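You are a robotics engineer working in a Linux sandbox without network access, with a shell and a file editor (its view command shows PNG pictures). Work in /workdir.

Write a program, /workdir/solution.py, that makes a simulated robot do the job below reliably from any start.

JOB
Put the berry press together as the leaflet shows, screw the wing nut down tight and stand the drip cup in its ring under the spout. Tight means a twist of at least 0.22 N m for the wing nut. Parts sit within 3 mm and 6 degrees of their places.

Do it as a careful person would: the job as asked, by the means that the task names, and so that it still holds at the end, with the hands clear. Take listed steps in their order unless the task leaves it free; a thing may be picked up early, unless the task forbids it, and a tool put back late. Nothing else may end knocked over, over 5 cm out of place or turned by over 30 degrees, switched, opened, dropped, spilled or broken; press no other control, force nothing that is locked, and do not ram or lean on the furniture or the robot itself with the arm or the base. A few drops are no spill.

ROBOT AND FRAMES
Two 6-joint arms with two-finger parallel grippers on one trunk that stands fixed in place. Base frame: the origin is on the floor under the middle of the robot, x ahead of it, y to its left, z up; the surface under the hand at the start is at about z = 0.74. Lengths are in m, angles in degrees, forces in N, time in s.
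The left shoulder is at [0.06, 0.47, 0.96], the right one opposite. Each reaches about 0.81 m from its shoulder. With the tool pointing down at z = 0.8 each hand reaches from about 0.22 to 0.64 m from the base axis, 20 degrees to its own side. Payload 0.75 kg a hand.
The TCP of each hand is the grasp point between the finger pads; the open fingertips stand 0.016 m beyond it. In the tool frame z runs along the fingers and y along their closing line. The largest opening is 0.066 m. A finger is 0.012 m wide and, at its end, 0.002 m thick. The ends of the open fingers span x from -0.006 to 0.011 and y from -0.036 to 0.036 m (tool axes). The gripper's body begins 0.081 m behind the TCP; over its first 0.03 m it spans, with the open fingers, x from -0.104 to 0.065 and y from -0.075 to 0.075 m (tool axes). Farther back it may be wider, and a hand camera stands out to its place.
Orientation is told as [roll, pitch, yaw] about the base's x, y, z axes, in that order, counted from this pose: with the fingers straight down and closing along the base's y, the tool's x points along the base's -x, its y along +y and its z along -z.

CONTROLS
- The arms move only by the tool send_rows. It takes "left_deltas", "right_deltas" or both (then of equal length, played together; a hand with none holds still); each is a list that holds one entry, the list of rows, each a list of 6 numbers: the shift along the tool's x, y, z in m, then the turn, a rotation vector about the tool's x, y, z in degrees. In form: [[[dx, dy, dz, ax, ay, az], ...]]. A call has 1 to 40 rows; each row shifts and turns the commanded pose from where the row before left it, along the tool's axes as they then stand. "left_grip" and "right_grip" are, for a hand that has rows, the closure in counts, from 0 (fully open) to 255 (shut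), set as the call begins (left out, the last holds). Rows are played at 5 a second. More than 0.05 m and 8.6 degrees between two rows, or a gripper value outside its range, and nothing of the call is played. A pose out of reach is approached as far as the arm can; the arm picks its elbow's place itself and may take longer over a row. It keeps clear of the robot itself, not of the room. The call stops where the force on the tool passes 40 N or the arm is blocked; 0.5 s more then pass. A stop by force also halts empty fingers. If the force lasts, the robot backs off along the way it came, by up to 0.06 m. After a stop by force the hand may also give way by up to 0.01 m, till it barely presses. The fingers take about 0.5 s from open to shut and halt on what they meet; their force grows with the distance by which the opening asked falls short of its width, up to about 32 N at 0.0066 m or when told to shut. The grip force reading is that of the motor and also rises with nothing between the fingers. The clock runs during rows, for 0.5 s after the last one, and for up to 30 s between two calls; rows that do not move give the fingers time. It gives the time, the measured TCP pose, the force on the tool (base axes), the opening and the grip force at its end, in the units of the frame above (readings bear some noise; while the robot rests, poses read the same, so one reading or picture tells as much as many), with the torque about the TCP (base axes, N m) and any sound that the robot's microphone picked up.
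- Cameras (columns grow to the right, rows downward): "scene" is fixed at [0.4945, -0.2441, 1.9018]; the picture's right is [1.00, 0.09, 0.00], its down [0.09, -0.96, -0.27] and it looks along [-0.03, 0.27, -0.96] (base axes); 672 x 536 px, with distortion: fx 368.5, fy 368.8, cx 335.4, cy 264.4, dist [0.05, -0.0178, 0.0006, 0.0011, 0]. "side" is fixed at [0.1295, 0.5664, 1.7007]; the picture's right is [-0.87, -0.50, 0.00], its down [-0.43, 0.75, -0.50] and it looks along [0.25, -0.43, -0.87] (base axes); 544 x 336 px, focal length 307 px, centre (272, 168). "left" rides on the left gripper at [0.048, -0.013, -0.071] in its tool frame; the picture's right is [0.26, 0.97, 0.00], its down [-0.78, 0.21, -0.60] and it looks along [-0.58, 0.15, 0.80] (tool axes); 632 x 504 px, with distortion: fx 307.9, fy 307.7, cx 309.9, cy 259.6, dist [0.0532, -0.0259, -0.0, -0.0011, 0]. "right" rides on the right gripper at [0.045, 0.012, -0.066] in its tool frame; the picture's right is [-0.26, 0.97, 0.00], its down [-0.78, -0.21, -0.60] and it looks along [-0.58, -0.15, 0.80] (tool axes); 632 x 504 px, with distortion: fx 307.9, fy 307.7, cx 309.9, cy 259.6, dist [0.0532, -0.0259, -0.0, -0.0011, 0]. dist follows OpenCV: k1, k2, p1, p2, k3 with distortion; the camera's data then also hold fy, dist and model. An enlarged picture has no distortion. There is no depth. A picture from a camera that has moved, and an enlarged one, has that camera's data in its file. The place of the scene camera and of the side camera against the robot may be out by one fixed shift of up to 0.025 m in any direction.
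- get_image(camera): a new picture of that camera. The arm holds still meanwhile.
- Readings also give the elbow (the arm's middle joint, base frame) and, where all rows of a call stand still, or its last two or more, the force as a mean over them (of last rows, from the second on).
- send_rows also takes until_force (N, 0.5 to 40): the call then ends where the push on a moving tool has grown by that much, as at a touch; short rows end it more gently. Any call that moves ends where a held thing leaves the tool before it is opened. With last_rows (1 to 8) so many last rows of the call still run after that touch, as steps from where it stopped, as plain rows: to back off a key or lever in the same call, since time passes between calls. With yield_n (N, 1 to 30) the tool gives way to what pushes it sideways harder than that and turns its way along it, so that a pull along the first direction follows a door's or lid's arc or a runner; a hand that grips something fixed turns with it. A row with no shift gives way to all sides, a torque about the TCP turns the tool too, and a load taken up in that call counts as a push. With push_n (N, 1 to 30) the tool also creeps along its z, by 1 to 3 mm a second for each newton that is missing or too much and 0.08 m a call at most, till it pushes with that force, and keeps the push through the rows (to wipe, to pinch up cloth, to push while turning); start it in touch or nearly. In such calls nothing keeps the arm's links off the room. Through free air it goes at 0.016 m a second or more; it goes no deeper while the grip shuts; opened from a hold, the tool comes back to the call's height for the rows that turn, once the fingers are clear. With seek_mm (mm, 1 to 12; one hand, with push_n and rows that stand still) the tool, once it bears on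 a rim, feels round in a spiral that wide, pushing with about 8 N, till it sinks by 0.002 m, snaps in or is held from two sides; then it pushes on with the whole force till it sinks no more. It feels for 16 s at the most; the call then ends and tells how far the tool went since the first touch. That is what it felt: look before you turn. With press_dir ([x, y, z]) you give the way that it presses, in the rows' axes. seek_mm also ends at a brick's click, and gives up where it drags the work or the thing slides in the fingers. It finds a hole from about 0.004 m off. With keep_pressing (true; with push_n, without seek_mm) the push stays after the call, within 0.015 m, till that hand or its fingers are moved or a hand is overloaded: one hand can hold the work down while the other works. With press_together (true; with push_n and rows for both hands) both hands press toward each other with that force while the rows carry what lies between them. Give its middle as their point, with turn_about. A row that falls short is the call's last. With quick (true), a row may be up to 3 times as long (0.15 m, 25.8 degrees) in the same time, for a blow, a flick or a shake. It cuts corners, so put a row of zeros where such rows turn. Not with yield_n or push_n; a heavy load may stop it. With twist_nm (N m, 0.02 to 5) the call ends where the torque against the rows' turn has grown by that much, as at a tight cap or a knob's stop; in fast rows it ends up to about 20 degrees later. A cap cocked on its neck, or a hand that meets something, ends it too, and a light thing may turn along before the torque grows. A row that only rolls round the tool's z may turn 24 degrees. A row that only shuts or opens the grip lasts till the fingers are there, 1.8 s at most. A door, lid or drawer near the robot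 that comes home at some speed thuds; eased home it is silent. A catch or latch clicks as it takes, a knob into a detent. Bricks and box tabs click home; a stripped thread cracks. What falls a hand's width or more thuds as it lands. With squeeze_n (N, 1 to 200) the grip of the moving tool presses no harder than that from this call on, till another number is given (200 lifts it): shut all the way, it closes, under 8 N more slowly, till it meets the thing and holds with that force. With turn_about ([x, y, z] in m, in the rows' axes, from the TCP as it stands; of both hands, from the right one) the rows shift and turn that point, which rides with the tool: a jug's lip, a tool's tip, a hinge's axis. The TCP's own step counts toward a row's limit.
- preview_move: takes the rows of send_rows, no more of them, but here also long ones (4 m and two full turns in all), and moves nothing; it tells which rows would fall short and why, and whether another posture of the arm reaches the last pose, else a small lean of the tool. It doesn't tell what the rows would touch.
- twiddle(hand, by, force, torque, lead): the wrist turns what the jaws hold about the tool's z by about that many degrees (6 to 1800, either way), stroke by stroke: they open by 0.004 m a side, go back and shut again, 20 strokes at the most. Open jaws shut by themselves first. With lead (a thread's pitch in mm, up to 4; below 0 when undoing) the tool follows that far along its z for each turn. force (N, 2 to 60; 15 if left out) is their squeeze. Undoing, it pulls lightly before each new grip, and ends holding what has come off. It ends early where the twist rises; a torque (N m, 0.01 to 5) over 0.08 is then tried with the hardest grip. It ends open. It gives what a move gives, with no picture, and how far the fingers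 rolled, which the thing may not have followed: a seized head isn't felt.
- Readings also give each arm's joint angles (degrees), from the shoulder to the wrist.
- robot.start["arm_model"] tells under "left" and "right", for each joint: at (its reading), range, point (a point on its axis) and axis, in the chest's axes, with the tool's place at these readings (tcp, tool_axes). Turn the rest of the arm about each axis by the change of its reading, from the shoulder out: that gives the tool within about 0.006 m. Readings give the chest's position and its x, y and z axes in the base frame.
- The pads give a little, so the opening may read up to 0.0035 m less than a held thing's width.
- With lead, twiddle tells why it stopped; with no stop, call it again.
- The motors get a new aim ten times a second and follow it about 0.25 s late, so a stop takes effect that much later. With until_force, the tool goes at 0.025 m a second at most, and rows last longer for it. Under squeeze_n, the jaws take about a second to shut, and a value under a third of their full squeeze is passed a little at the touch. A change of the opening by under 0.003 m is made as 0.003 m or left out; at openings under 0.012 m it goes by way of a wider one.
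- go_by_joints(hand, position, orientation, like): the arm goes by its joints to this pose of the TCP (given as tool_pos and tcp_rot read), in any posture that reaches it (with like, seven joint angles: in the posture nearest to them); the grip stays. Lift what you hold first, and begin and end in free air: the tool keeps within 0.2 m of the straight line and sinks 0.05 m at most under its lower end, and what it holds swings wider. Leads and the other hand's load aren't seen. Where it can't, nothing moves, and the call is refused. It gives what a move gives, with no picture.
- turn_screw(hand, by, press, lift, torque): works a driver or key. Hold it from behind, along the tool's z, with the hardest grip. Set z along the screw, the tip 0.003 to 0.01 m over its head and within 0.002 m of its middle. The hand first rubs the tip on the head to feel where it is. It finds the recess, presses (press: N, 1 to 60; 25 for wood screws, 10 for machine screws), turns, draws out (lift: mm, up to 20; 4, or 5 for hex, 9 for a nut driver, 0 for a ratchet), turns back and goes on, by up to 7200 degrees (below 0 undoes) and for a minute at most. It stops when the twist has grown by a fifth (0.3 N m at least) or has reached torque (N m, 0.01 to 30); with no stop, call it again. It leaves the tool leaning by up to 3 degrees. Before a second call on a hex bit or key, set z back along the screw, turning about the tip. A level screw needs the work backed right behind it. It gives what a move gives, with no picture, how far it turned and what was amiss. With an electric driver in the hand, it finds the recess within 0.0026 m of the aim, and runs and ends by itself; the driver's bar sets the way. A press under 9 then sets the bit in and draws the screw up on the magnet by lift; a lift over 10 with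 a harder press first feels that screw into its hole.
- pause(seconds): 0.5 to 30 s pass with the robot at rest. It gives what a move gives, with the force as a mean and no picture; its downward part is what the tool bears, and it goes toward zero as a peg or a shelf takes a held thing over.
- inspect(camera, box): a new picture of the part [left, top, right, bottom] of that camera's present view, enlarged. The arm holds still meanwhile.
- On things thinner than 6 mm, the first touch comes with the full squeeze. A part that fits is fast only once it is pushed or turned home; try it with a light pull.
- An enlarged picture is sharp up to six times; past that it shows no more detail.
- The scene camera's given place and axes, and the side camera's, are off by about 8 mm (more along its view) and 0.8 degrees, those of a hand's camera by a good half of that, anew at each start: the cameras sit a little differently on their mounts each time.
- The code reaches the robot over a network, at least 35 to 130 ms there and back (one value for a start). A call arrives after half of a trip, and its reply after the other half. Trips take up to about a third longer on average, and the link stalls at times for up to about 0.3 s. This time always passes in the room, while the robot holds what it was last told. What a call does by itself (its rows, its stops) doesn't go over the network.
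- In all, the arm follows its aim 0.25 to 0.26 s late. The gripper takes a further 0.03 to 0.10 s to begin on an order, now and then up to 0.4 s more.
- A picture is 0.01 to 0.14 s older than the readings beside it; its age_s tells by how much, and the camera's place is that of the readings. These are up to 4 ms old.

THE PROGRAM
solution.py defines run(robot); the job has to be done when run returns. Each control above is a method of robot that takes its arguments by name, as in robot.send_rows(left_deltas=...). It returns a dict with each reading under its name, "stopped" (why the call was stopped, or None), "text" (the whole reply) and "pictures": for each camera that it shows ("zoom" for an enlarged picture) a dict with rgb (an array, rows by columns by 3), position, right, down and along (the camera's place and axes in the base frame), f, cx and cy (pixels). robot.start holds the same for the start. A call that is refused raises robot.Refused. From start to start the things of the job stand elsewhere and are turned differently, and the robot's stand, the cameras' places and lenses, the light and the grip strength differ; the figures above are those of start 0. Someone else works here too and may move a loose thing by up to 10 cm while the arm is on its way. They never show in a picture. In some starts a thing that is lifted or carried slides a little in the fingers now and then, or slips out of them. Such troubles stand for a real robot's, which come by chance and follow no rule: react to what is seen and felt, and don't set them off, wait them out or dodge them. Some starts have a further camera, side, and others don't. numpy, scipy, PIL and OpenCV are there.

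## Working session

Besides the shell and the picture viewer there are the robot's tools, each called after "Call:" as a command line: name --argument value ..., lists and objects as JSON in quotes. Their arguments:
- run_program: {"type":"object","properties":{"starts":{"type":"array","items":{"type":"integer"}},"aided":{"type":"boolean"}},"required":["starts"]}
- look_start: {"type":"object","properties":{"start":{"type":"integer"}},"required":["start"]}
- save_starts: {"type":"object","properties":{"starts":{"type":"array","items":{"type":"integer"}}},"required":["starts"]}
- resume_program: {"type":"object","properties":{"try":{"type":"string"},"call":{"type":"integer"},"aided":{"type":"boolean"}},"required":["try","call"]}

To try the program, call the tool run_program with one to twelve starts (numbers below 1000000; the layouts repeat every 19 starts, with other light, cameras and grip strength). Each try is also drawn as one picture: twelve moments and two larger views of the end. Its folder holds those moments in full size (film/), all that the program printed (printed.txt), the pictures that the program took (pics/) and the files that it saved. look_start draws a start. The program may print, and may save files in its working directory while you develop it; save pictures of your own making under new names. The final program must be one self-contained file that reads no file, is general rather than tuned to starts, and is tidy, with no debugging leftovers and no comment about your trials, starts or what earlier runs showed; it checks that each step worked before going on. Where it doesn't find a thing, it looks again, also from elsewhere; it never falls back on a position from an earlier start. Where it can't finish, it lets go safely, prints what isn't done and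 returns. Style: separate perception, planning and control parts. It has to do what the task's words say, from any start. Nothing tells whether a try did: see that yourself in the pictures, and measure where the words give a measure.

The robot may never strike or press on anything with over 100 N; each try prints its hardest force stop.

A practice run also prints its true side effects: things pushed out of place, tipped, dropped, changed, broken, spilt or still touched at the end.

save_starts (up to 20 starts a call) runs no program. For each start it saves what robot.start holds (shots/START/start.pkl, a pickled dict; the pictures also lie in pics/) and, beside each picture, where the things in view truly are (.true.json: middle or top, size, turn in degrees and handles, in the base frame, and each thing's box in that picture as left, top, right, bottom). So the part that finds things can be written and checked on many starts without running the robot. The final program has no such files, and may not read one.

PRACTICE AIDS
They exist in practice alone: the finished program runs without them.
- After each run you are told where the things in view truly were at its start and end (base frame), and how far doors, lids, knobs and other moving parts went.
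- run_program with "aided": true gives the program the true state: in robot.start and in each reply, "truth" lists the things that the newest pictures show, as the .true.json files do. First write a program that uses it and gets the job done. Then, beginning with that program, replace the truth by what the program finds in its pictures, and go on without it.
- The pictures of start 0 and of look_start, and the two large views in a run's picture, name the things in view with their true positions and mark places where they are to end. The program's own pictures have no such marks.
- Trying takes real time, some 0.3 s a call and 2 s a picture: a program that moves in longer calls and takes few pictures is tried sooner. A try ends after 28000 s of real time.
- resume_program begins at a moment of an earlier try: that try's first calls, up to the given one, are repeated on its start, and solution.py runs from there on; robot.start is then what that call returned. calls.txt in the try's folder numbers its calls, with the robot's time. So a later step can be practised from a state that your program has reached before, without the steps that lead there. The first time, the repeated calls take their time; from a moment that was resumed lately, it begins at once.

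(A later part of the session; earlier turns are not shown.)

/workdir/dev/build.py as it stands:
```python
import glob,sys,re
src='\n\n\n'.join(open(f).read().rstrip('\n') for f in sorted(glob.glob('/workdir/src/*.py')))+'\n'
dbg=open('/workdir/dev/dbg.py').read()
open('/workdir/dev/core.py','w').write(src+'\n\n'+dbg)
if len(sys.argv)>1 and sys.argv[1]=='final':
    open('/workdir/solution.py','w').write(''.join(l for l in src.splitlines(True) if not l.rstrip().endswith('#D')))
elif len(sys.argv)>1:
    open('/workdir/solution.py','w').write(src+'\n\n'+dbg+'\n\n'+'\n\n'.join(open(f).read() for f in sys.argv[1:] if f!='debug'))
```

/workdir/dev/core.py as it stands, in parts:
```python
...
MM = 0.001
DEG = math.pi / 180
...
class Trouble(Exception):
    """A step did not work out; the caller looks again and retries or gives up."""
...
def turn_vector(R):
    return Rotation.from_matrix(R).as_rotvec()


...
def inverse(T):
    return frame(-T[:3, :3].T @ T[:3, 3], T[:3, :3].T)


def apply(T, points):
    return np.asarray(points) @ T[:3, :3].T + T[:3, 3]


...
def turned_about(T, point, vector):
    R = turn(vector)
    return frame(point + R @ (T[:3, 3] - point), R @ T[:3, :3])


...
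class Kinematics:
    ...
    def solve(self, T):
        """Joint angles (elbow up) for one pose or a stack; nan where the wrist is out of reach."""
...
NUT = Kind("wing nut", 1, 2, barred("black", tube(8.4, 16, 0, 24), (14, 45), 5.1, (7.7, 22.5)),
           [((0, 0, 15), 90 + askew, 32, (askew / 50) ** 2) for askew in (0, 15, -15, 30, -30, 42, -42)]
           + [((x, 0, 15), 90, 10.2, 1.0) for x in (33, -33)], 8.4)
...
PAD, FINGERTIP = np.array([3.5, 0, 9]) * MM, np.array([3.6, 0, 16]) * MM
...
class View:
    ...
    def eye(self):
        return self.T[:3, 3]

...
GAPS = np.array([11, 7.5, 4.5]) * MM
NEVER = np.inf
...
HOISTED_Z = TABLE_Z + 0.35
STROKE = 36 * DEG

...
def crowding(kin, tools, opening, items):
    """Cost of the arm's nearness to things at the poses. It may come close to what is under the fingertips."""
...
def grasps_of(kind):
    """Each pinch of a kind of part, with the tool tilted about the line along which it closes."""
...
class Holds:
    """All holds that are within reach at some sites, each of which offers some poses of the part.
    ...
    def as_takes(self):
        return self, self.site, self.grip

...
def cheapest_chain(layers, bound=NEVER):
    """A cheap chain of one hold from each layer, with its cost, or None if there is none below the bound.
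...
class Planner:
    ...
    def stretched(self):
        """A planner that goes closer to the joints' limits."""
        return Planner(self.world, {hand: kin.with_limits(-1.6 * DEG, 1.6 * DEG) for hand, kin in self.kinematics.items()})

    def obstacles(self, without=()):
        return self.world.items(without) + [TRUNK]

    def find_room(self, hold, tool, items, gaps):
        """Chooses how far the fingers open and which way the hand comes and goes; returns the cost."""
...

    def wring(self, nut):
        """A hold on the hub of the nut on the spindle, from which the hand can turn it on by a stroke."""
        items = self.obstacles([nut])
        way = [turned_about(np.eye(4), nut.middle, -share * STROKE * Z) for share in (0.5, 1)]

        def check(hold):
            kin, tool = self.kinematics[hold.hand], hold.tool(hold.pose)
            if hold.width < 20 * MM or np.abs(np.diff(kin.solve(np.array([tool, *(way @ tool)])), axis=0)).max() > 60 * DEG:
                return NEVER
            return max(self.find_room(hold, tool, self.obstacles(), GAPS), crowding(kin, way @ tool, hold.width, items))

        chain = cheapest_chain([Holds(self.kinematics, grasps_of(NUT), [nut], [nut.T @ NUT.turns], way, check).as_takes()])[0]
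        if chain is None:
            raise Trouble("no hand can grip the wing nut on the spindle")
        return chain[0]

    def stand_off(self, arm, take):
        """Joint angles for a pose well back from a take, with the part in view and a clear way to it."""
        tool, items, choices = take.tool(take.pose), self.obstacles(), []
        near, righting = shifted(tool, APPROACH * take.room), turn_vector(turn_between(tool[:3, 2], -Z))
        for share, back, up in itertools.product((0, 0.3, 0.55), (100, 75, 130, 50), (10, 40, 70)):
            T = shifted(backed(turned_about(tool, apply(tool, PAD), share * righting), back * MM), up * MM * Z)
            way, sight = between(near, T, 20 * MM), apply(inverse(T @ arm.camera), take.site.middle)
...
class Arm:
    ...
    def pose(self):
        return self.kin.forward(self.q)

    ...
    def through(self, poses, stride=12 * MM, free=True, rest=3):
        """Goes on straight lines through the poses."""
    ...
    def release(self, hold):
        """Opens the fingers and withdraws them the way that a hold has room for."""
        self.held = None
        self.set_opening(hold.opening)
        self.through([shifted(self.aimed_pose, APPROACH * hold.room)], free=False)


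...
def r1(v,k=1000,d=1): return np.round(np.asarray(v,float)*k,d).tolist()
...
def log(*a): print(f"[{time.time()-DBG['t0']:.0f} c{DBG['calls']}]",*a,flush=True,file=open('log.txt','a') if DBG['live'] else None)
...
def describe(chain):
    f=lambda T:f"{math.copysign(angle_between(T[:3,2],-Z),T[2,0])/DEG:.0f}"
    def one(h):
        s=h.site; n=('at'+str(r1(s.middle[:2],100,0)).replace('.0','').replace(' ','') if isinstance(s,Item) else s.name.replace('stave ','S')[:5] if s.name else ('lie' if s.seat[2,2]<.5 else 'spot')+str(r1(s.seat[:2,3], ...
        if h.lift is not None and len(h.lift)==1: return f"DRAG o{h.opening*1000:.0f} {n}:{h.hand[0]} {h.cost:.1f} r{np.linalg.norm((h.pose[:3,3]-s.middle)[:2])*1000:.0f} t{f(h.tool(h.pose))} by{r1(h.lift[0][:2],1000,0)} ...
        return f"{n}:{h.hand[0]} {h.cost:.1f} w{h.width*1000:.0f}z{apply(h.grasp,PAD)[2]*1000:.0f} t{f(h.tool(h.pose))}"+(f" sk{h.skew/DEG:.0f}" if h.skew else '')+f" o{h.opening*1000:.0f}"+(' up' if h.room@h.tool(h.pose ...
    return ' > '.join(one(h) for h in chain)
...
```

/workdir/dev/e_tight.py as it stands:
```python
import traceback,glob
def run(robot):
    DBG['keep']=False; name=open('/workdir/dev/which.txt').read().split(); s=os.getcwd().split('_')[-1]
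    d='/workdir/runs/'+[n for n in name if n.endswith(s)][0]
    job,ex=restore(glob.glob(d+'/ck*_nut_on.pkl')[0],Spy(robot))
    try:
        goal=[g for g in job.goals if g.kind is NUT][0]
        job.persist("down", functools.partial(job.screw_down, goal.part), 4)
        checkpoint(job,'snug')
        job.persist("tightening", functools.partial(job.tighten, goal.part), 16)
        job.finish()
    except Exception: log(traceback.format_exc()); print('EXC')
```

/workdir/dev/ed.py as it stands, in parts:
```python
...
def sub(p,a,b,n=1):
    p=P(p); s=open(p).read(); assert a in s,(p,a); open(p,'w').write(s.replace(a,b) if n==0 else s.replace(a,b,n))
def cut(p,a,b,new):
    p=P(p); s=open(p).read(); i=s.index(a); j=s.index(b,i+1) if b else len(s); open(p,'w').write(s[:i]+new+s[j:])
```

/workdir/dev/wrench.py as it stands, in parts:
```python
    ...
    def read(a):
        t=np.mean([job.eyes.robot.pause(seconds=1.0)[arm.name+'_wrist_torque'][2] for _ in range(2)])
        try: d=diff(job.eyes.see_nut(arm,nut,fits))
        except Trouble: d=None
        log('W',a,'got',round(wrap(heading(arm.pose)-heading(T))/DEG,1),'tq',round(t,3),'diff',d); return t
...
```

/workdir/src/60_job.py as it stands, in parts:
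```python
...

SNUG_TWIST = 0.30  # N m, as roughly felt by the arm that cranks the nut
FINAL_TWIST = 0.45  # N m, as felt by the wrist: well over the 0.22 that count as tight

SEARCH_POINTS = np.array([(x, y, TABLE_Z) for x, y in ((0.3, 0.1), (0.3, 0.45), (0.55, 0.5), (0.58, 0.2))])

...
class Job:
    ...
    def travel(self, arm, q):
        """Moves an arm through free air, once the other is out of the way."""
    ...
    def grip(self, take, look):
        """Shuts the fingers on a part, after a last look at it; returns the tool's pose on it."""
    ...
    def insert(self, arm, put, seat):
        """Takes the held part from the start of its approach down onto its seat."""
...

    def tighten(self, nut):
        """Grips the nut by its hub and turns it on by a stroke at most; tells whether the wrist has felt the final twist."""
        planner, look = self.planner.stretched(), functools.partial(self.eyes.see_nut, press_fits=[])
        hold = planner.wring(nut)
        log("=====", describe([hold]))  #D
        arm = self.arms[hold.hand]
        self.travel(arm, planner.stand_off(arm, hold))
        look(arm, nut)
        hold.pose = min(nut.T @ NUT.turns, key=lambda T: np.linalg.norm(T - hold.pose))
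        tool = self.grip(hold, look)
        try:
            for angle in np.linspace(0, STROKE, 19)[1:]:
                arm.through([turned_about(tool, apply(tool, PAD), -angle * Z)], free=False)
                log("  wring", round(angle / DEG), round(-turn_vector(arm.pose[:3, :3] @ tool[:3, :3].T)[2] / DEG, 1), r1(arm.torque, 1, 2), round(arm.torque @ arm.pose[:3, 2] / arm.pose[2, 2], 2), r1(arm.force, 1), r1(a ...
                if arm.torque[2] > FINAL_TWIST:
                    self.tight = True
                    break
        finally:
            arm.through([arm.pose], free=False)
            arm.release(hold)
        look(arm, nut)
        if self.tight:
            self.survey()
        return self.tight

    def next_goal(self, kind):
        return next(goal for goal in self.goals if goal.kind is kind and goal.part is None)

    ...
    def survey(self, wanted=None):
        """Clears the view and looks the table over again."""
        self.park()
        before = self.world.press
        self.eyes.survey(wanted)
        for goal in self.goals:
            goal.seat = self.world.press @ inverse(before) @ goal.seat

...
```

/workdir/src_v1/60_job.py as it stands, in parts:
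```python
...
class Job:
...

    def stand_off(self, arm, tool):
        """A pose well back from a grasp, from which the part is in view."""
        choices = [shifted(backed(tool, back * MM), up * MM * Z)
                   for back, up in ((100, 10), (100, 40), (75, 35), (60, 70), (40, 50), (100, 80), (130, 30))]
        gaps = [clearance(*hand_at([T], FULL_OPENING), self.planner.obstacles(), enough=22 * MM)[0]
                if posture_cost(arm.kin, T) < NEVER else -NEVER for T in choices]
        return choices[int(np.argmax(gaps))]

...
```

```bash
cd /workdir; cat > /tmp/e.py <<'EOF'
import sys; sys.path.insert(0,'dev'); from ed import *
sub('42','STROKE = 36 * DEG','STROKE = 40 * DEG')
cut('42','    def wring(self, nut):','    def stand_off(','''    def wring(self, nut):
        """A hold on the hub of the nut on the spindle, from which the hand can turn it on by a stroke.

        Fingers just behind the wings are best, as they cannot slip far round the hub.
        """
        way = np.array([turned_about(np.eye(4), nut.middle, -share * STROKE * Z) for share in (0, 0.5, 1)])

        def check(hold):
            kin, tool = self.kinematics[hold.hand], hold.tool(hold.pose)
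            if hold.width < 20 * MM or np.abs(np.diff(kin.solve(way @ tool), axis=0)).max() > 60 * DEG:
                return NEVER
            behind = math.atan2(hold.grasp[1, 1], hold.grasp[0, 1]) % math.pi
            return (max(self.find_room(hold, tool, self.obstacles(), GAPS),
                        crowding(kin, way @ tool, hold.width, self.obstacles([nut]))) + behind / (40 * DEG))

        holds = Holds(self.kinematics, grasps_of(NUT), [nut], [nut.T @ NUT.turns], way[1:], check)
        chain = cheapest_chain([holds.as_takes()])[0]
        if chain is None:
            raise Trouble("no hand can grip the wing nut on the spindle")
        return chain[0]

''')
cut('60','SNUG_TWIST = 0.30','SEARCH_POINTS','''# Twists of the wing nut in N m. The cranking arm feels them roughly, the wrist finely; 0.22 counts as tight.
SNUG_TWIST, SURE_TWIST, FULL_TWIST = 0.32, 0.35, 0.46

''')
cut('60','    def tighten(self, nut):','    def next_goal','''    def tighten(self, nut):
        """Grips the nut by its hub and turns it on by a stroke at most; tells whether the wrist has felt it tight."""
        planner, look = self.planner.stretched(), functools.partial(self.eyes.see_nut, press_fits=[])
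        hold = planner.wring(nut)
        log("=====", describe([hold]), round(math.atan2(hold.grasp[1, 1], hold.grasp[0, 1]) % math.pi / DEG))  #D
        arm, relative = self.arms[hold.hand], inverse(nut.T) @ hold.pose
        self.travel(arm, planner.stand_off(arm, hold))
        look(arm, nut)
        hold.pose = nut.T @ relative
        tool, twist = self.grip(hold, look), 0.0
        try:
            for angle in np.linspace(0, STROKE, 21)[1:]:
                arm.through([turned_about(tool, apply(tool, PAD), -angle * Z)], free=False)
                log("  wring", round(angle / DEG), round(-turn_vector(arm.pose[:3, :3] @ tool[:3, :3].T)[2] / DEG, 1), r1(arm.torque, 1, 2), round(arm.torque @ arm.pose[:3, 2] / arm.pose[2, 2], 2), r1(arm.force, 1), r1(arm.aimed_q - arm.q, 1 / DEG), round(arm.opening / MM, 1))  #D
                twist = max(twist, arm.torque[2])
                if twist > FULL_TWIST:
                    break
        finally:
            arm.through([arm.pose], free=False)
            arm.release(hold)
        self.tight = twist > SURE_TWIST
        look(arm, nut)
        if self.tight:
            self.survey()
        return self.tight

''')
EOF
python3 /tmp/e.py; grep -n "def cut" -A8 dev/ed.py; sed -n 1,14p src/60_job.py; python3 dev/build.py dev/e_tight.py
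cat > dev/wr.py <<'EOF'
# compact view of the tightening in runs
import sys,glob,re
for pat in sys.argv[1:]:
  for d in sorted(glob.glob(f'runs/{pat}*')):
    L=open(d+'/log.txt').read().split('\n'); out=[]; first=None; on=False
    for k,l in enumerate(L):
        n=lambda s:[float(x) for x in re.findall(r'-?\d+\.?\d*',s)]
        if '] nut 0' in l:
            v=n(l.split('] nut')[1]); first=v[8] if first is None else first
            if on or any('  draw' in x for x in L[max(0,k-3):k]): out.append(f"d{(v[8]-first+120)%180-120:.0f}")
        elif '=====' in l and first is not None and ' w32' in l and '>' not in l: out.append('\n   '+l.split('=====')[1].strip()); on=True
        elif '  wring' in l:
            v=n(l.split('wring')[1]); out.append(f"{v[4]*100:.0f}"+(f"/{v[5]*100:.0f}" if abs(v[5]-v[4])>.025 else ''))
        elif 'TROUBLE' in l and first is not None and 'cup' not in l: out.append('['+l.split('TROUBLE')[1][:70]+']')
        elif '] follow' in l and on: out.append(l.split('follow')[1]); on=False
    print(d[5:],*out)
EOF
```

```text
5:def cut(p,a,b,new):
6-    p=P(p); s=open(p).read(); i=s.index(a); j=s.index(b,i+1) if b else len(s); open(p,'w').write(s[:i]+new+s[j:])
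# ======================================================================================
# Control: the steps of the job
# ======================================================================================

PARKED = {"left": np.array([35, -30, 75, 0, 100, 0]) * DEG, "right": np.array([-35, -30, 75, 0, 100, 0]) * DEG}

# Twists of the wing nut in N m. The cranking arm feels them roughly, the wrist finely; 0.22 counts as tight.
SNUG_TWIST, SURE_TWIST, FULL_TWIST = 0.32, 0.35, 0.46

SEARCH_POINTS = np.array([(x, y, TABLE_Z) for x, y in ((0.3, 0.1), (0.3, 0.45), (0.55, 0.5), (0.58, 0.2))])

TRIAL_RADII = np.array([0, 0, 1, 1, 1.2, 1.4, 0, 1.6, 1.8, 2, 1, 2.2, 2.4, 2.6, 1.5, 2.8, 3, 3.2]) * MM
```

Call:
resume_program --try "051_start73" --call 712

```text
start 73: the program ran to its end; ended at 1480 s after 115 calls; force stops 0; side effects: none; picture: runs/058_start73/film.png
truly, at the start (base frame, m): sieve disc middle [0.327, -0.034, 0.759], turned 164.0 degrees; basket stave middle [0.5, 0.693, 0.779], turned -98.0 degrees; basket stave middle [0.275, 0.287, 0.779], turned -43.0 degrees; basket stave middle [0.293, 0.585, 0.787], turned -18.0 degrees; basket stave middle [0.495, 0.405, 0.787], turned 67.0 degrees; basket stave middle [0.357, 0.621, 0.787], turned -142.0 degrees; basket stave middle [0.43, 0.411, 0.787], turned -124.0 degrees; basket stave middle [0.559, 0.418, 0.787], turned 131.0 degrees; basket stave middle [0.647, 0.344, 0.779], turned -137.0 degrees; steel hoop middle [0.535, 0.539, 0.764], turned 164.0 degrees; press plate middle [0.343, -0.199, 0.778], turned -180.0 degrees; spacer block middle [0.633, 0.054, 0.745], turned -43.0 degrees; spacer block middle [0.528, -0.337, 0.745], turned -163.0 degrees; thrust washer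 middle [0.458, -0.21, 0.76], turned -90.0 degrees; drip cup middle [0.453, -0.007, 0.765], turned 18.0 degrees; wing nut middle [0.63, 0.236, 0.752], turned 166.0 degrees
truly, at the end (base frame, m): basket stave middle [0.438, 0.165, 0.853], turned 90.0 degrees; basket stave middle [0.4, 0.181, 0.853], turned -135.0 degrees; basket stave middle [0.399, 0.259, 0.853], turned -45.0 degrees; basket stave middle [0.493, 0.22, 0.853], turned 180.0 degrees; basket stave middle [0.438, 0.275, 0.853], turned -90.0 degrees; basket stave middle [0.383, 0.22, 0.853], turned 0.0 degrees; basket stave middle [0.477, 0.181, 0.853], turned 135.0 degrees; basket stave middle [0.477, 0.259, 0.853], turned -135.0 degrees; steel hoop middle [0.438, 0.221, 0.881], turned 90.0 degrees; press plate middle [0.438, 0.219, 0.866], turned 105.0 degrees; spacer block middle [0.439, 0.219, 0.901], turned 170.0 degrees; spacer block middle [0.439, 0.219, 0.912], turned 11.0 degrees; thrust washer middle [0.438, 0.22, 0.922], turned 123.0 degrees; drip cup middle [0.453, -0.007, 0.765], turned 18.0 degrees; wing nut middle [0.438, 0.22, 0.938], turned 127.0 degrees
Not done: drip cup
```

```bash
cd /workdir; python3 dev/wr.py 058
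```

```text
058_start73 d-14 
   at[44,22]:l 1.7 w32z15 t1 o54 48 d-15 d-14 32 28 30 32 35 39 50 d-24  0.76 [0.5, -0.2, 0.0]mm [0.0, 0.0, 0.1]deg
```

```bash
cd /workdir; cat dev/e_full.py; python3 dev/build.py dev/e_full.py; cat dev/stat.py | head -30
```

```text
import traceback
plain_run=run
def run(robot):
    DBG['keep']=True
    try: plain_run(Spy(robot))
    except Exception: log(traceback.format_exc()); print('EXC')
    import resource; log('cpu',time.process_time(),'MB',resource.getrusage(0).ru_maxrss/1024)
import sys,glob,re,collections
S=collections.defaultdict(list)
for pat in sys.argv[1:]:
  for f in sorted(glob.glob(f'runs/{pat}*/log.txt')):
    key=None;n=0
    for l in open(f):
        m=re.search(r'\] (chain|anew) (.*)',l)
        if m:
            hs=m.group(2).split(' > '); h=hs[1] if m.group(1)=='chain' and len(hs)>1 else hs[0]
            g=re.search(r'w(\d+)z(\d+) t(-?\d+)',h)
            if g:
                nm=h.split(':')[0]; t=abs(int(g.group(3)))
                key=('S w'+g.group(1)+(' top' if int(g.group(2))>60 else '') if re.match(r'S\d',nm) else nm)+(' t>35' if t>35 else '')
        if '] try ' in l: n+=1
        if '] in ' in l or 'does not go in' in l: S[key].append(n if '] in ' in l else -n); n=0
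for k in sorted(S,key=str): print(k,len(S[k]),dict(sorted(collections.Counter(S[k]).items())))
```

Call:
run_program --starts '[84,76,75,83,66]'

```text
start 84: the program ran to its end; ended at 1594 s after 807 calls; force stops 0; side effects: none; picture: runs/059_start84/film.png
truly, at the start (base frame, m): sieve disc middle [0.505, -0.532, 0.751], turned 7.0 degrees; basket stave middle [0.461, 0.484, 0.779], turned 6.0 degrees; basket stave middle [0.419, 0.516, 0.779], turned -73.0 degrees; basket stave middle [0.369, 0.016, 0.779], turned -166.0 degrees; basket stave middle [0.399, -0.049, 0.779], turned -8.0 degrees; basket stave middle [0.531, 0.193, 0.787], turned -150.0 degrees; basket stave middle [0.443, 0.303, 0.787], turned -4.0 degrees; basket stave middle [0.713, 0.119, 0.779], turned -28.0 degrees; basket stave middle [0.507, 0.326, 0.787], turned 113.0 degrees; steel hoop middle [0.656, 0.275, 0.76], turned -11.0 degrees; press plate middle [0.46, -0.344, 0.778], turned -173.0 degrees; spacer block middle [0.59, -0.288, 0.753], turned 49.0 degrees; spacer block middle [0.448, -0.24, 0.753], turned 31.0 degrees; thrust washer middle [0.549, -0.4, 0.76], turned -90.0 degrees; drip cup middle [0.635, -0.43, 0.765], turned -29.0 degrees; wing nut middle [0.692, -0.246, 0.76], turned -144.0 degrees
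truly, at the end (base frame, m): sieve disc middle [0.538, 0.019, 0.825], turned -69.0 degrees; basket stave middle [0.577, 0.059, 0.853], turned 45.0 degrees; basket stave middle [0.593, 0.02, 0.853], turned 0.0 degrees; basket stave middle [0.538, -0.035, 0.853], turned 90.0 degrees; basket stave middle [0.577, -0.019, 0.853], turned -45.0 degrees; basket stave middle [0.483, 0.02, 0.853], turned -180.0 degrees; basket stave middle [0.499, -0.019, 0.853], turned -135.0 degrees; basket stave middle [0.538, 0.075, 0.853], turned 90.0 degrees; basket stave middle [0.499, 0.059, 0.853], turned -45.0 degrees; steel hoop middle [0.537, 0.019, 0.881], turned -89.0 degrees; press plate middle [0.538, 0.021, 0.866], turned 9.0 degrees; spacer block middle [0.539, 0.02, 0.912], turned 34.0 degrees; spacer block middle [0.538, 0.02, 0.901], turned 151.0 degrees; thrust washer middle [0.538, 0.019, 0.922], turned 60.0 degrees; drip cup middle [0.537, -0.114, 0.775], turned 15.0 degrees; wing nut middle [0.538, 0.02, 0.938], turned -165.0 degrees
screwing down: the wing nut is not to be seen on the spindle
The press is together, the nut is tight, the cup is in its ring.

start 76: the program ran to its end; ended at 1479 s after 792 calls; force stops 0; side effects: none; picture: runs/059_start76/film.png
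truly, at the start (base frame, m): sieve disc middle [0.364, -0.259, 0.759], turned -87.0 degrees; basket stave middle [0.496, 0.483, 0.779], turned 95.0 degrees; basket stave middle [0.304, 0.435, 0.787], turned 130.0 degrees; basket stave middle [0.443, 0.487, 0.779], turned -163.0 degrees; basket stave middle [0.264, 0.124, 0.747], turned -60.0 degrees; basket stave middle [0.289, 0.254, 0.787], turned -168.0 degrees; basket stave middle [0.577, 0.146, 0.779], turned -1.0 degrees; basket stave middle [0.475, 0.157, 0.779], turned 58.0 degrees; basket stave middle [0.433, 0.202, 0.787], turned 66.0 degrees; steel hoop middle [0.481, 0.342, 0.761], turned -77.0 degrees; press plate middle [0.371, -0.382, 0.778], turned -87.0 degrees; spacer block middle [0.597, -0.09, 0.745], turned 79.0 degrees; spacer block middle [0.63, -0.207, 0.752], turned -165.0 degrees; thrust washer middle [0.482, -0.401, 0.76], turned -87.0 degrees; drip cup middle [0.391, -0.511, 0.757], turned -129.0 degrees; wing nut middle [0.521, -0.326, 0.76], turned -168.0 degrees
truly, at the end (base frame, m): sieve disc middle [0.438, 0.02, 0.825], turned 79.0 degrees; basket stave middle [0.493, 0.02, 0.853], turned -180.0 degrees; basket stave middle [0.477, 0.058, 0.853], turned -135.0 degrees; basket stave middle [0.399, 0.059, 0.853], turned 135.0 degrees; basket stave middle [0.438, 0.075, 0.853], turned 90.0 degrees; basket stave middle [0.438, -0.035, 0.853], turned 90.0 degrees; basket stave middle [0.383, 0.02, 0.853], turned 0.0 degrees; basket stave middle [0.399, -0.019, 0.853], turned 45.0 degrees; basket stave middle [0.477, -0.019, 0.853], turned 135.0 degrees; steel hoop middle [0.438, 0.02, 0.881], turned 90.0 degrees; press plate middle [0.439, 0.02, 0.866], turned 109.0 degrees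; spacer block middle [0.439, 0.02, 0.912], turned 79.0 degrees; spacer block middle [0.438, 0.02, 0.901], turned -147.0 degrees; thrust washer middle [0.439, 0.02, 0.922], turned -103.0 degrees; drip cup middle [0.439, -0.112, 0.775], turned 6.0 degrees; wing nut middle [0.438, 0.02, 0.938], turned -133.0 degrees
stave 5: the stave is not where it was
The press is together, the nut is tight, the cup is in its ring.

start 75: the program ran to its end; ended at 1452 s after 786 calls; force stops 0; side effects: none; picture: runs/059_start75/film.png
truly, at the start (base frame, m): sieve disc middle [0.337, -0.263, 0.759], turned -6.0 degrees; basket stave middle [0.296, 0.047, 0.779], turned -147.0 degrees; basket stave middle [0.293, 0.274, 0.787], turned 2.0 degrees; basket stave middle [0.345, 0.285, 0.787], turned 68.0 degrees; basket stave middle [0.291, 0.439, 0.787], turned 171.0 degrees; basket stave middle [0.359, 0.496, 0.779], turned 143.0 degrees; basket stave middle [0.42, 0.221, 0.787], turned 72.0 degrees; basket stave middle [0.29, 0.508, 0.779], turned 88.0 degrees; basket stave middle [0.301, 0.154, 0.779], turned -46.0 degrees; steel hoop middle [0.593, 0.341, 0.759], turned 48.0 degrees; press plate middle [0.334, -0.372, 0.778], turned -89.0 degrees; spacer block middle [0.342, -0.498, 0.745], turned -143.0 degrees; spacer block middle [0.443, -0.317, 0.753], turned -89.0 degrees; thrust washer middle [0.445, -0.395, 0.76], turned -89.0 degrees; drip cup middle [0.468, -0.555, 0.757], turned 167.0 degrees; wing nut middle [0.758, -0.33, 0.752], turned -126.0 degrees
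truly, at the end (base frame, m): sieve disc middle [0.438, 0.019, 0.825], turned 151.0 degrees; basket stave middle [0.477, -0.019, 0.853], turned 134.0 degrees; basket stave middle [0.438, 0.075, 0.853], turned -90.0 degrees; basket stave middle [0.399, -0.019, 0.853], turned -135.0 degrees; basket stave middle [0.383, 0.02, 0.853], turned 0.0 degrees; basket stave middle [0.477, 0.059, 0.853], turned -135.0 degrees; basket stave middle [0.493, 0.02, 0.853], turned -180.0 degrees; basket stave middle [0.399, 0.058, 0.853], turned 135.0 degrees; basket stave middle [0.438, -0.035, 0.853], turned -90.0 degrees; steel hoop middle [0.438, 0.018, 0.881], turned -90.0 degrees; press plate middle [0.437, 0.02, 0.866], turned 122.0 degrees; spacer block middle [0.438, 0.02, 0.901], turned 111.0 degrees; spacer block middle [0.438, 0.019, 0.912], turned 122.0 degrees; thrust washer middle [0.438, 0.019, 0.922], turned 165.0 degrees; drip cup middle [0.439, -0.112, 0.775], turned 164.0 degrees; wing nut middle [0.438, 0.02, 0.938], turned -148.0 degrees
sieve disc: the right arm stopped: stopped in row 8 (right hand): the held thing left the tool; the commanded pose is now the measured one
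The press is together, the nut is tight, the cup is in its ring.

start 83: the program ran to its end; ended at 1754 s after 866 calls; force stops 0; side effects: none; picture: runs/059_start83/film.png
truly, at the start (base frame, m): sieve disc middle [0.353, -0.328, 0.759], turned -94.0 degrees; basket stave middle [0.245, 0.394, 0.787], turned -15.0 degrees; basket stave middle [0.611, 0.143, 0.747], turned 168.0 degrees; basket stave middle [0.467, 0.424, 0.787], turned 154.0 degrees; basket stave middle [0.247, 0.031, 0.779], turned 7.0 degrees; basket stave middle [0.425, 0.289, 0.787], turned 62.0 degrees; basket stave middle [0.225, -0.028, 0.779], turned 143.0 degrees; basket stave middle [0.323, 0.104, 0.755], turned -84.0 degrees; basket stave middle [0.523, 0.07, 0.747], turned -107.0 degrees; steel hoop middle [0.568, 0.32, 0.759], turned 4.0 degrees; press plate middle [0.352, -0.505, 0.778], turned 119.0 degrees; spacer block middle [0.482, -0.315, 0.753], turned -80.0 degrees; spacer block middle [0.458, -0.406, 0.753], turned -94.0 degrees; thrust washer middle [0.452, -0.484, 0.76], turned -94.0 degrees; drip cup middle [0.588, -0.459, 0.765], turned 48.0 degrees; wing nut middle [0.591, -0.287, 0.76], turned 97.0 degrees
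truly, at the end (base frame, m): sieve disc middle [0.388, -0.03, 0.825], turned 126.0 degrees; basket stave middle [0.388, -0.085, 0.853], turned -90.0 degrees; basket stave middle [0.333, -0.03, 0.853], turned -1.0 degrees; basket stave middle [0.349, -0.069, 0.853], turned -135.0 degrees; basket stave middle [0.443, -0.03, 0.853], turned 0.0 degrees; basket stave middle [0.427, 0.009, 0.853], turned -135.0 degrees; basket stave middle [0.427, -0.069, 0.853], turned -45.0 degrees; basket stave middle [0.388, 0.025, 0.853], turned -90.0 degrees; basket stave middle [0.349, 0.009, 0.853], turned 135.0 degrees; steel hoop middle [0.388, -0.031, 0.881], turned -90.0 degrees; press plate middle [0.387, -0.03, 0.866], turned -28.0 degrees; spacer block middle [0.388, -0.03, 0.901], turned 116.0 degrees; spacer block middle [0.388, -0.03, 0.912], turned 129.0 degrees; thrust washer middle [0.388, -0.031, 0.922], turned 148.0 degrees; drip cup middle [0.389, -0.162, 0.775], turned 89.0 degrees; wing nut middle [0.388, -0.03, 0.938], turned 19.0 degrees
stave 6: the stave is not where it was
The press is together, the nut is tight, the cup is in its ring.

start 66: the program ran to its end; ended at 1657 s after 846 calls; force stops 0; side effects: none; picture: runs/059_start66/film.png
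truly, at the start (base frame, m): sieve disc middle [0.38, -0.346, 0.759], turned 119.0 degrees; basket stave middle [0.283, -0.006, 0.779], turned -168.0 degrees; basket stave middle [0.292, 0.201, 0.787], turned 88.0 degrees; basket stave middle [0.512, 0.31, 0.787], turned 101.0 degrees; basket stave middle [0.292, 0.109, 0.787], turned 102.0 degrees; basket stave middle [0.352, 0.163, 0.787], turned -90.0 degrees; basket stave middle [0.45, 0.273, 0.787], turned -149.0 degrees; basket stave middle [0.389, 0.379, 0.779], turned 169.0 degrees; basket stave middle [0.317, 0.405, 0.779], turned -3.0 degrees; steel hoop middle [0.521, 0.142, 0.761], turned 175.0 degrees; press plate middle [0.501, -0.607, 0.77], turned -13.0 degrees; spacer block middle [0.622, -0.216, 0.745], turned 62.0 degrees; spacer block middle [0.592, -0.36, 0.753], turned 96.0 degrees; thrust washer middle [0.458, -0.51, 0.76], turned -90.0 degrees; drip cup middle [0.305, -0.611, 0.757], turned 165.0 degrees; wing nut middle [0.497, -0.319, 0.76], turned 92.0 degrees
truly, at the end (base frame, m): sieve disc middle [0.438, -0.081, 0.825], turned -15.0 degrees; basket stave middle [0.438, -0.025, 0.853], turned 90.0 degrees; basket stave middle [0.477, -0.119, 0.853], turned -45.0 degrees; basket stave middle [0.438, -0.135, 0.853], turned 90.0 degrees; basket stave middle [0.493, -0.08, 0.853], turned 180.0 degrees; basket stave middle [0.477, -0.041, 0.853], turned 45.0 degrees; basket stave middle [0.399, -0.119, 0.853], turned 45.0 degrees; basket stave middle [0.399, -0.042, 0.853], turned -45.0 degrees; basket stave middle [0.383, -0.08, 0.853], turned 180.0 degrees; steel hoop middle [0.438, -0.079, 0.881], turned 91.0 degrees; press plate middle [0.438, -0.081, 0.866], turned -118.0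 degrees; spacer block middle [0.438, -0.081, 0.912], turned 106.0 degrees; spacer block middle [0.438, -0.081, 0.901], turned 156.0 degrees; thrust washer middle [0.438, -0.081, 0.922], turned 149.0 degrees; drip cup middle [0.437, -0.214, 0.775], turned 136.0 degrees; wing nut middle [0.438, -0.08, 0.938], turned -147.0 degrees
sieve disc: the sieve disc is not where it was
The press is together, the nut is tight, the cup is in its ring.
```

```bash
cd /workdir; python3 dev/wr.py 059; python3 dev/stat.py 059
```

```text
059_start66 d-26 
   at[43,-8]:r 2.0 w32z15 t-8 o54 48 d-26 d-26 48/36 d-27  0.83 [-0.2, -0.2, 0.0]mm [0.0, -0.0, -0.1]deg
059_start75 d-25 
   at[44,2]:l 2.2 w32z15 t-24 o54 48 d-24 d-24 41/22 67/41 d-28  0.78 [0.1, -0.0, 0.0]mm [0.0, 0.0, 0.0]deg
059_start76 d-25 
   at[44,2]:l 2.7 w32z15 t-25 o54 48 d-26 d-26 55/35 d-28  0.77 [0.3, -0.0, -0.0]mm [0.0, 0.0, -0.1]deg
059_start83 d-18 
   at[40,-3]:l 2.2 w32z15 t-27 o54 48 d-18 d-18 31/10 46/25 55/34 d-26  0.78 [0.2, -0.1, 0.0]mm [0.0, 0.0, -0.1]deg
059_start84 d-24 [ screwing down the wing nut is not to be seen on the spindle] d-29 
   at[54,2]:l 2.7 w32z15 t-39 o54 60 d-29 d-29 76/47 d-30  0.79 [0.5, -0.0, 0.0]mm [0.0, 0.0, 0.0]deg
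S w14 29 {1: 24, 2: 3, 3: 1, 4: 1}
S w14 t>35 2 {2: 1, 3: 1}
S w32 2 {1: 2}
S w32 t>35 5 {1: 4, 5: 1}
S w6 top 2 {1: 2}
drip  5 {1: 5}
hoop 5 {1: 5}
lower 3 {1: 2, 2: 1}
lower t>35 2 {2: 2}
press 4 {1: 3, 2: 1}
press t>35 1 {1: 1}
sieve 4 {1: 4}
sieve t>35 1 {1: 1}
thrus 4 {1: 4}
thrus t>35 1 {1: 1}
upper 4 {1: 3, 2: 1}
upper t>35 1 {1: 1}
wing  4 {1: 3, 2: 1}
wing  t>35 1 {2: 1}
```

```bash
cd /workdir; for s in 66 75 76 83 84; do echo == $s; grep -B2 "  wring" runs/059_start$s/log.txt | cut -c1-170 | sed 's/^\[[0-9]* c[0-9]*\]//'; done; grep -n -B7 -A3 "not to be seen on the spindle" runs/059_start84/log.txt | cut -c1-190
```

```text
== 66
 at part [0.4, 0.2, -0.1] [-0.09, 0.18, 0.0] [1.0, 1.3, 2.8]
 closed [31.0, 32.0] [0.37, -0.2, 0.23] [-5.4, -6.5, -0.1]
   wring 2 0.6 [0.79, 0.03, 0.48] 0.36 [-5.9, -8.7, -3.2] [0.0, -0.4, -0.2, 0.1, 0.4, 1.4] 31.0
== 75
 at part [-1.3, -0.4, -2.3] [0.08, 0.2, 0.06] [0.2, -1.2, 2.9]
 closed [31.0, 32.0] [-0.16, -0.05, -0.05] [-2.8, 3.8, 2.5]
   wring 2 0.5 [0.41, 0.02, 0.41] 0.22 [6.9, -10.8, 1.2] [0.0, -0.1, 0.3, -0.4, -0.2, 1.6] 31.2
   wring 4 1.9 [0.56, 0.02, 0.67] 0.41 [8.3, -13.1, 0.0] [-0.1, 0.1, 0.0, -0.1, 0.1, 2.3] 31.2
== 76
 at part [0.5, -0.7, -1.4] [0.16, 0.15, 0.06] [1.7, -2.0, 4.0]
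 closed [31.3, 32.0] [0.12, 0.22, 0.19] [1.9, -3.7, 7.2]
   wring 2 0.2 [0.42, 0.25, 0.55] 0.35 [9.0, -16.3, 2.5] [-0.1, -0.2, 0.5, -0.0, -0.4, 1.7] 31.3
== 83
 at part [1.2, 0.2, 0.9] [-0.04, 0.06, -0.02] [-5.4, 10.8, -1.2]
 closed [31.2, 32.0] [0.15, 0.08, 0.06] [-0.3, -0.4, 3.2]
   wring 2 1.2 [0.46, 0.0, 0.31] 0.1 [10.1, -20.2, 2.0] [0.0, -0.1, -0.1, -0.4, 0.4, 1.0] 31.2
   wring 4 2.5 [0.47, -0.05, 0.46] 0.25 [9.0, -18.1, -0.8] [-0.1, -0.3, 0.3, 0.0, -0.1, 1.5] 31.4
   wring 6 4.0 [0.46, -0.07, 0.55] 0.34 [11.4, -20.3, 0.6] [-0.2, -0.2, 0.2, 0.1, 0.1, 2.1] 31.6
== 84
 at part [0.6, 0.7, 0.2] [0.18, 0.06, 0.09] [-8.6, 9.8, -0.9]
 closed [31.7, 32.0] [0.09, 0.05, 0.16] [-5.5, 5.8, 2.0]
   wring 2 0.6 [0.39, 0.07, 0.76] 0.47 [9.4, -14.4, 1.5] [-0.0, -0.1, 0.2, 0.2, -0.1, 1.7] 32.0
473-[917 c698]   draw -121 234 [47.3, 14.3] twist 0.05 [11.2, -13.2, 1.4] [-1.9, -4.3, 1.6]
474-[919 c699]   draw -130 246 [45.8, 14.5] twist 0.16 [12.0, -15.5, 1.0] [-4.7, -7.3, 3.3]
475-[920 c700]   draw -134 252 [45.3, 15.0] twist -0.28 [5.4, -8.0, -0.8] [-8.2, -10.7, 5.6]
476-[922 c701]   draw -141 261 [44.6, 15.9] twist 0.24 [11.4, -17.6, 3.1] [-10.3, -14.4, 8.9]
477-[923 c702]   draw -144 264 [44.7, 16.5] twist 0.38 [13.6, -19.4, 2.8] [-13.4, -18.3, 12.4]
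478-[927 c705] press 0.0 0.0 [0.0, 0.0, 0.0]mm [0.0, 0.0, 0.0]deg [3.05, 3.18, 1.9]
479-[927 c705] nut 0.74 0.15 [-0.7, -0.1, 186.6]mm [0.4, -0.1, 110.0]deg 19.8 [0.78, 0.31, 0.83] None
480:[927 c705] TROUBLE screwing down the wing nut is not to be seen on the spindle
481-[938 c720] follow 0.78 [0.5, 0.0, 0.0]mm [0.0, 0.0, 0.0]deg
482-[940 c720] recall 16 []
483-[940 c720] survey [] 16
```

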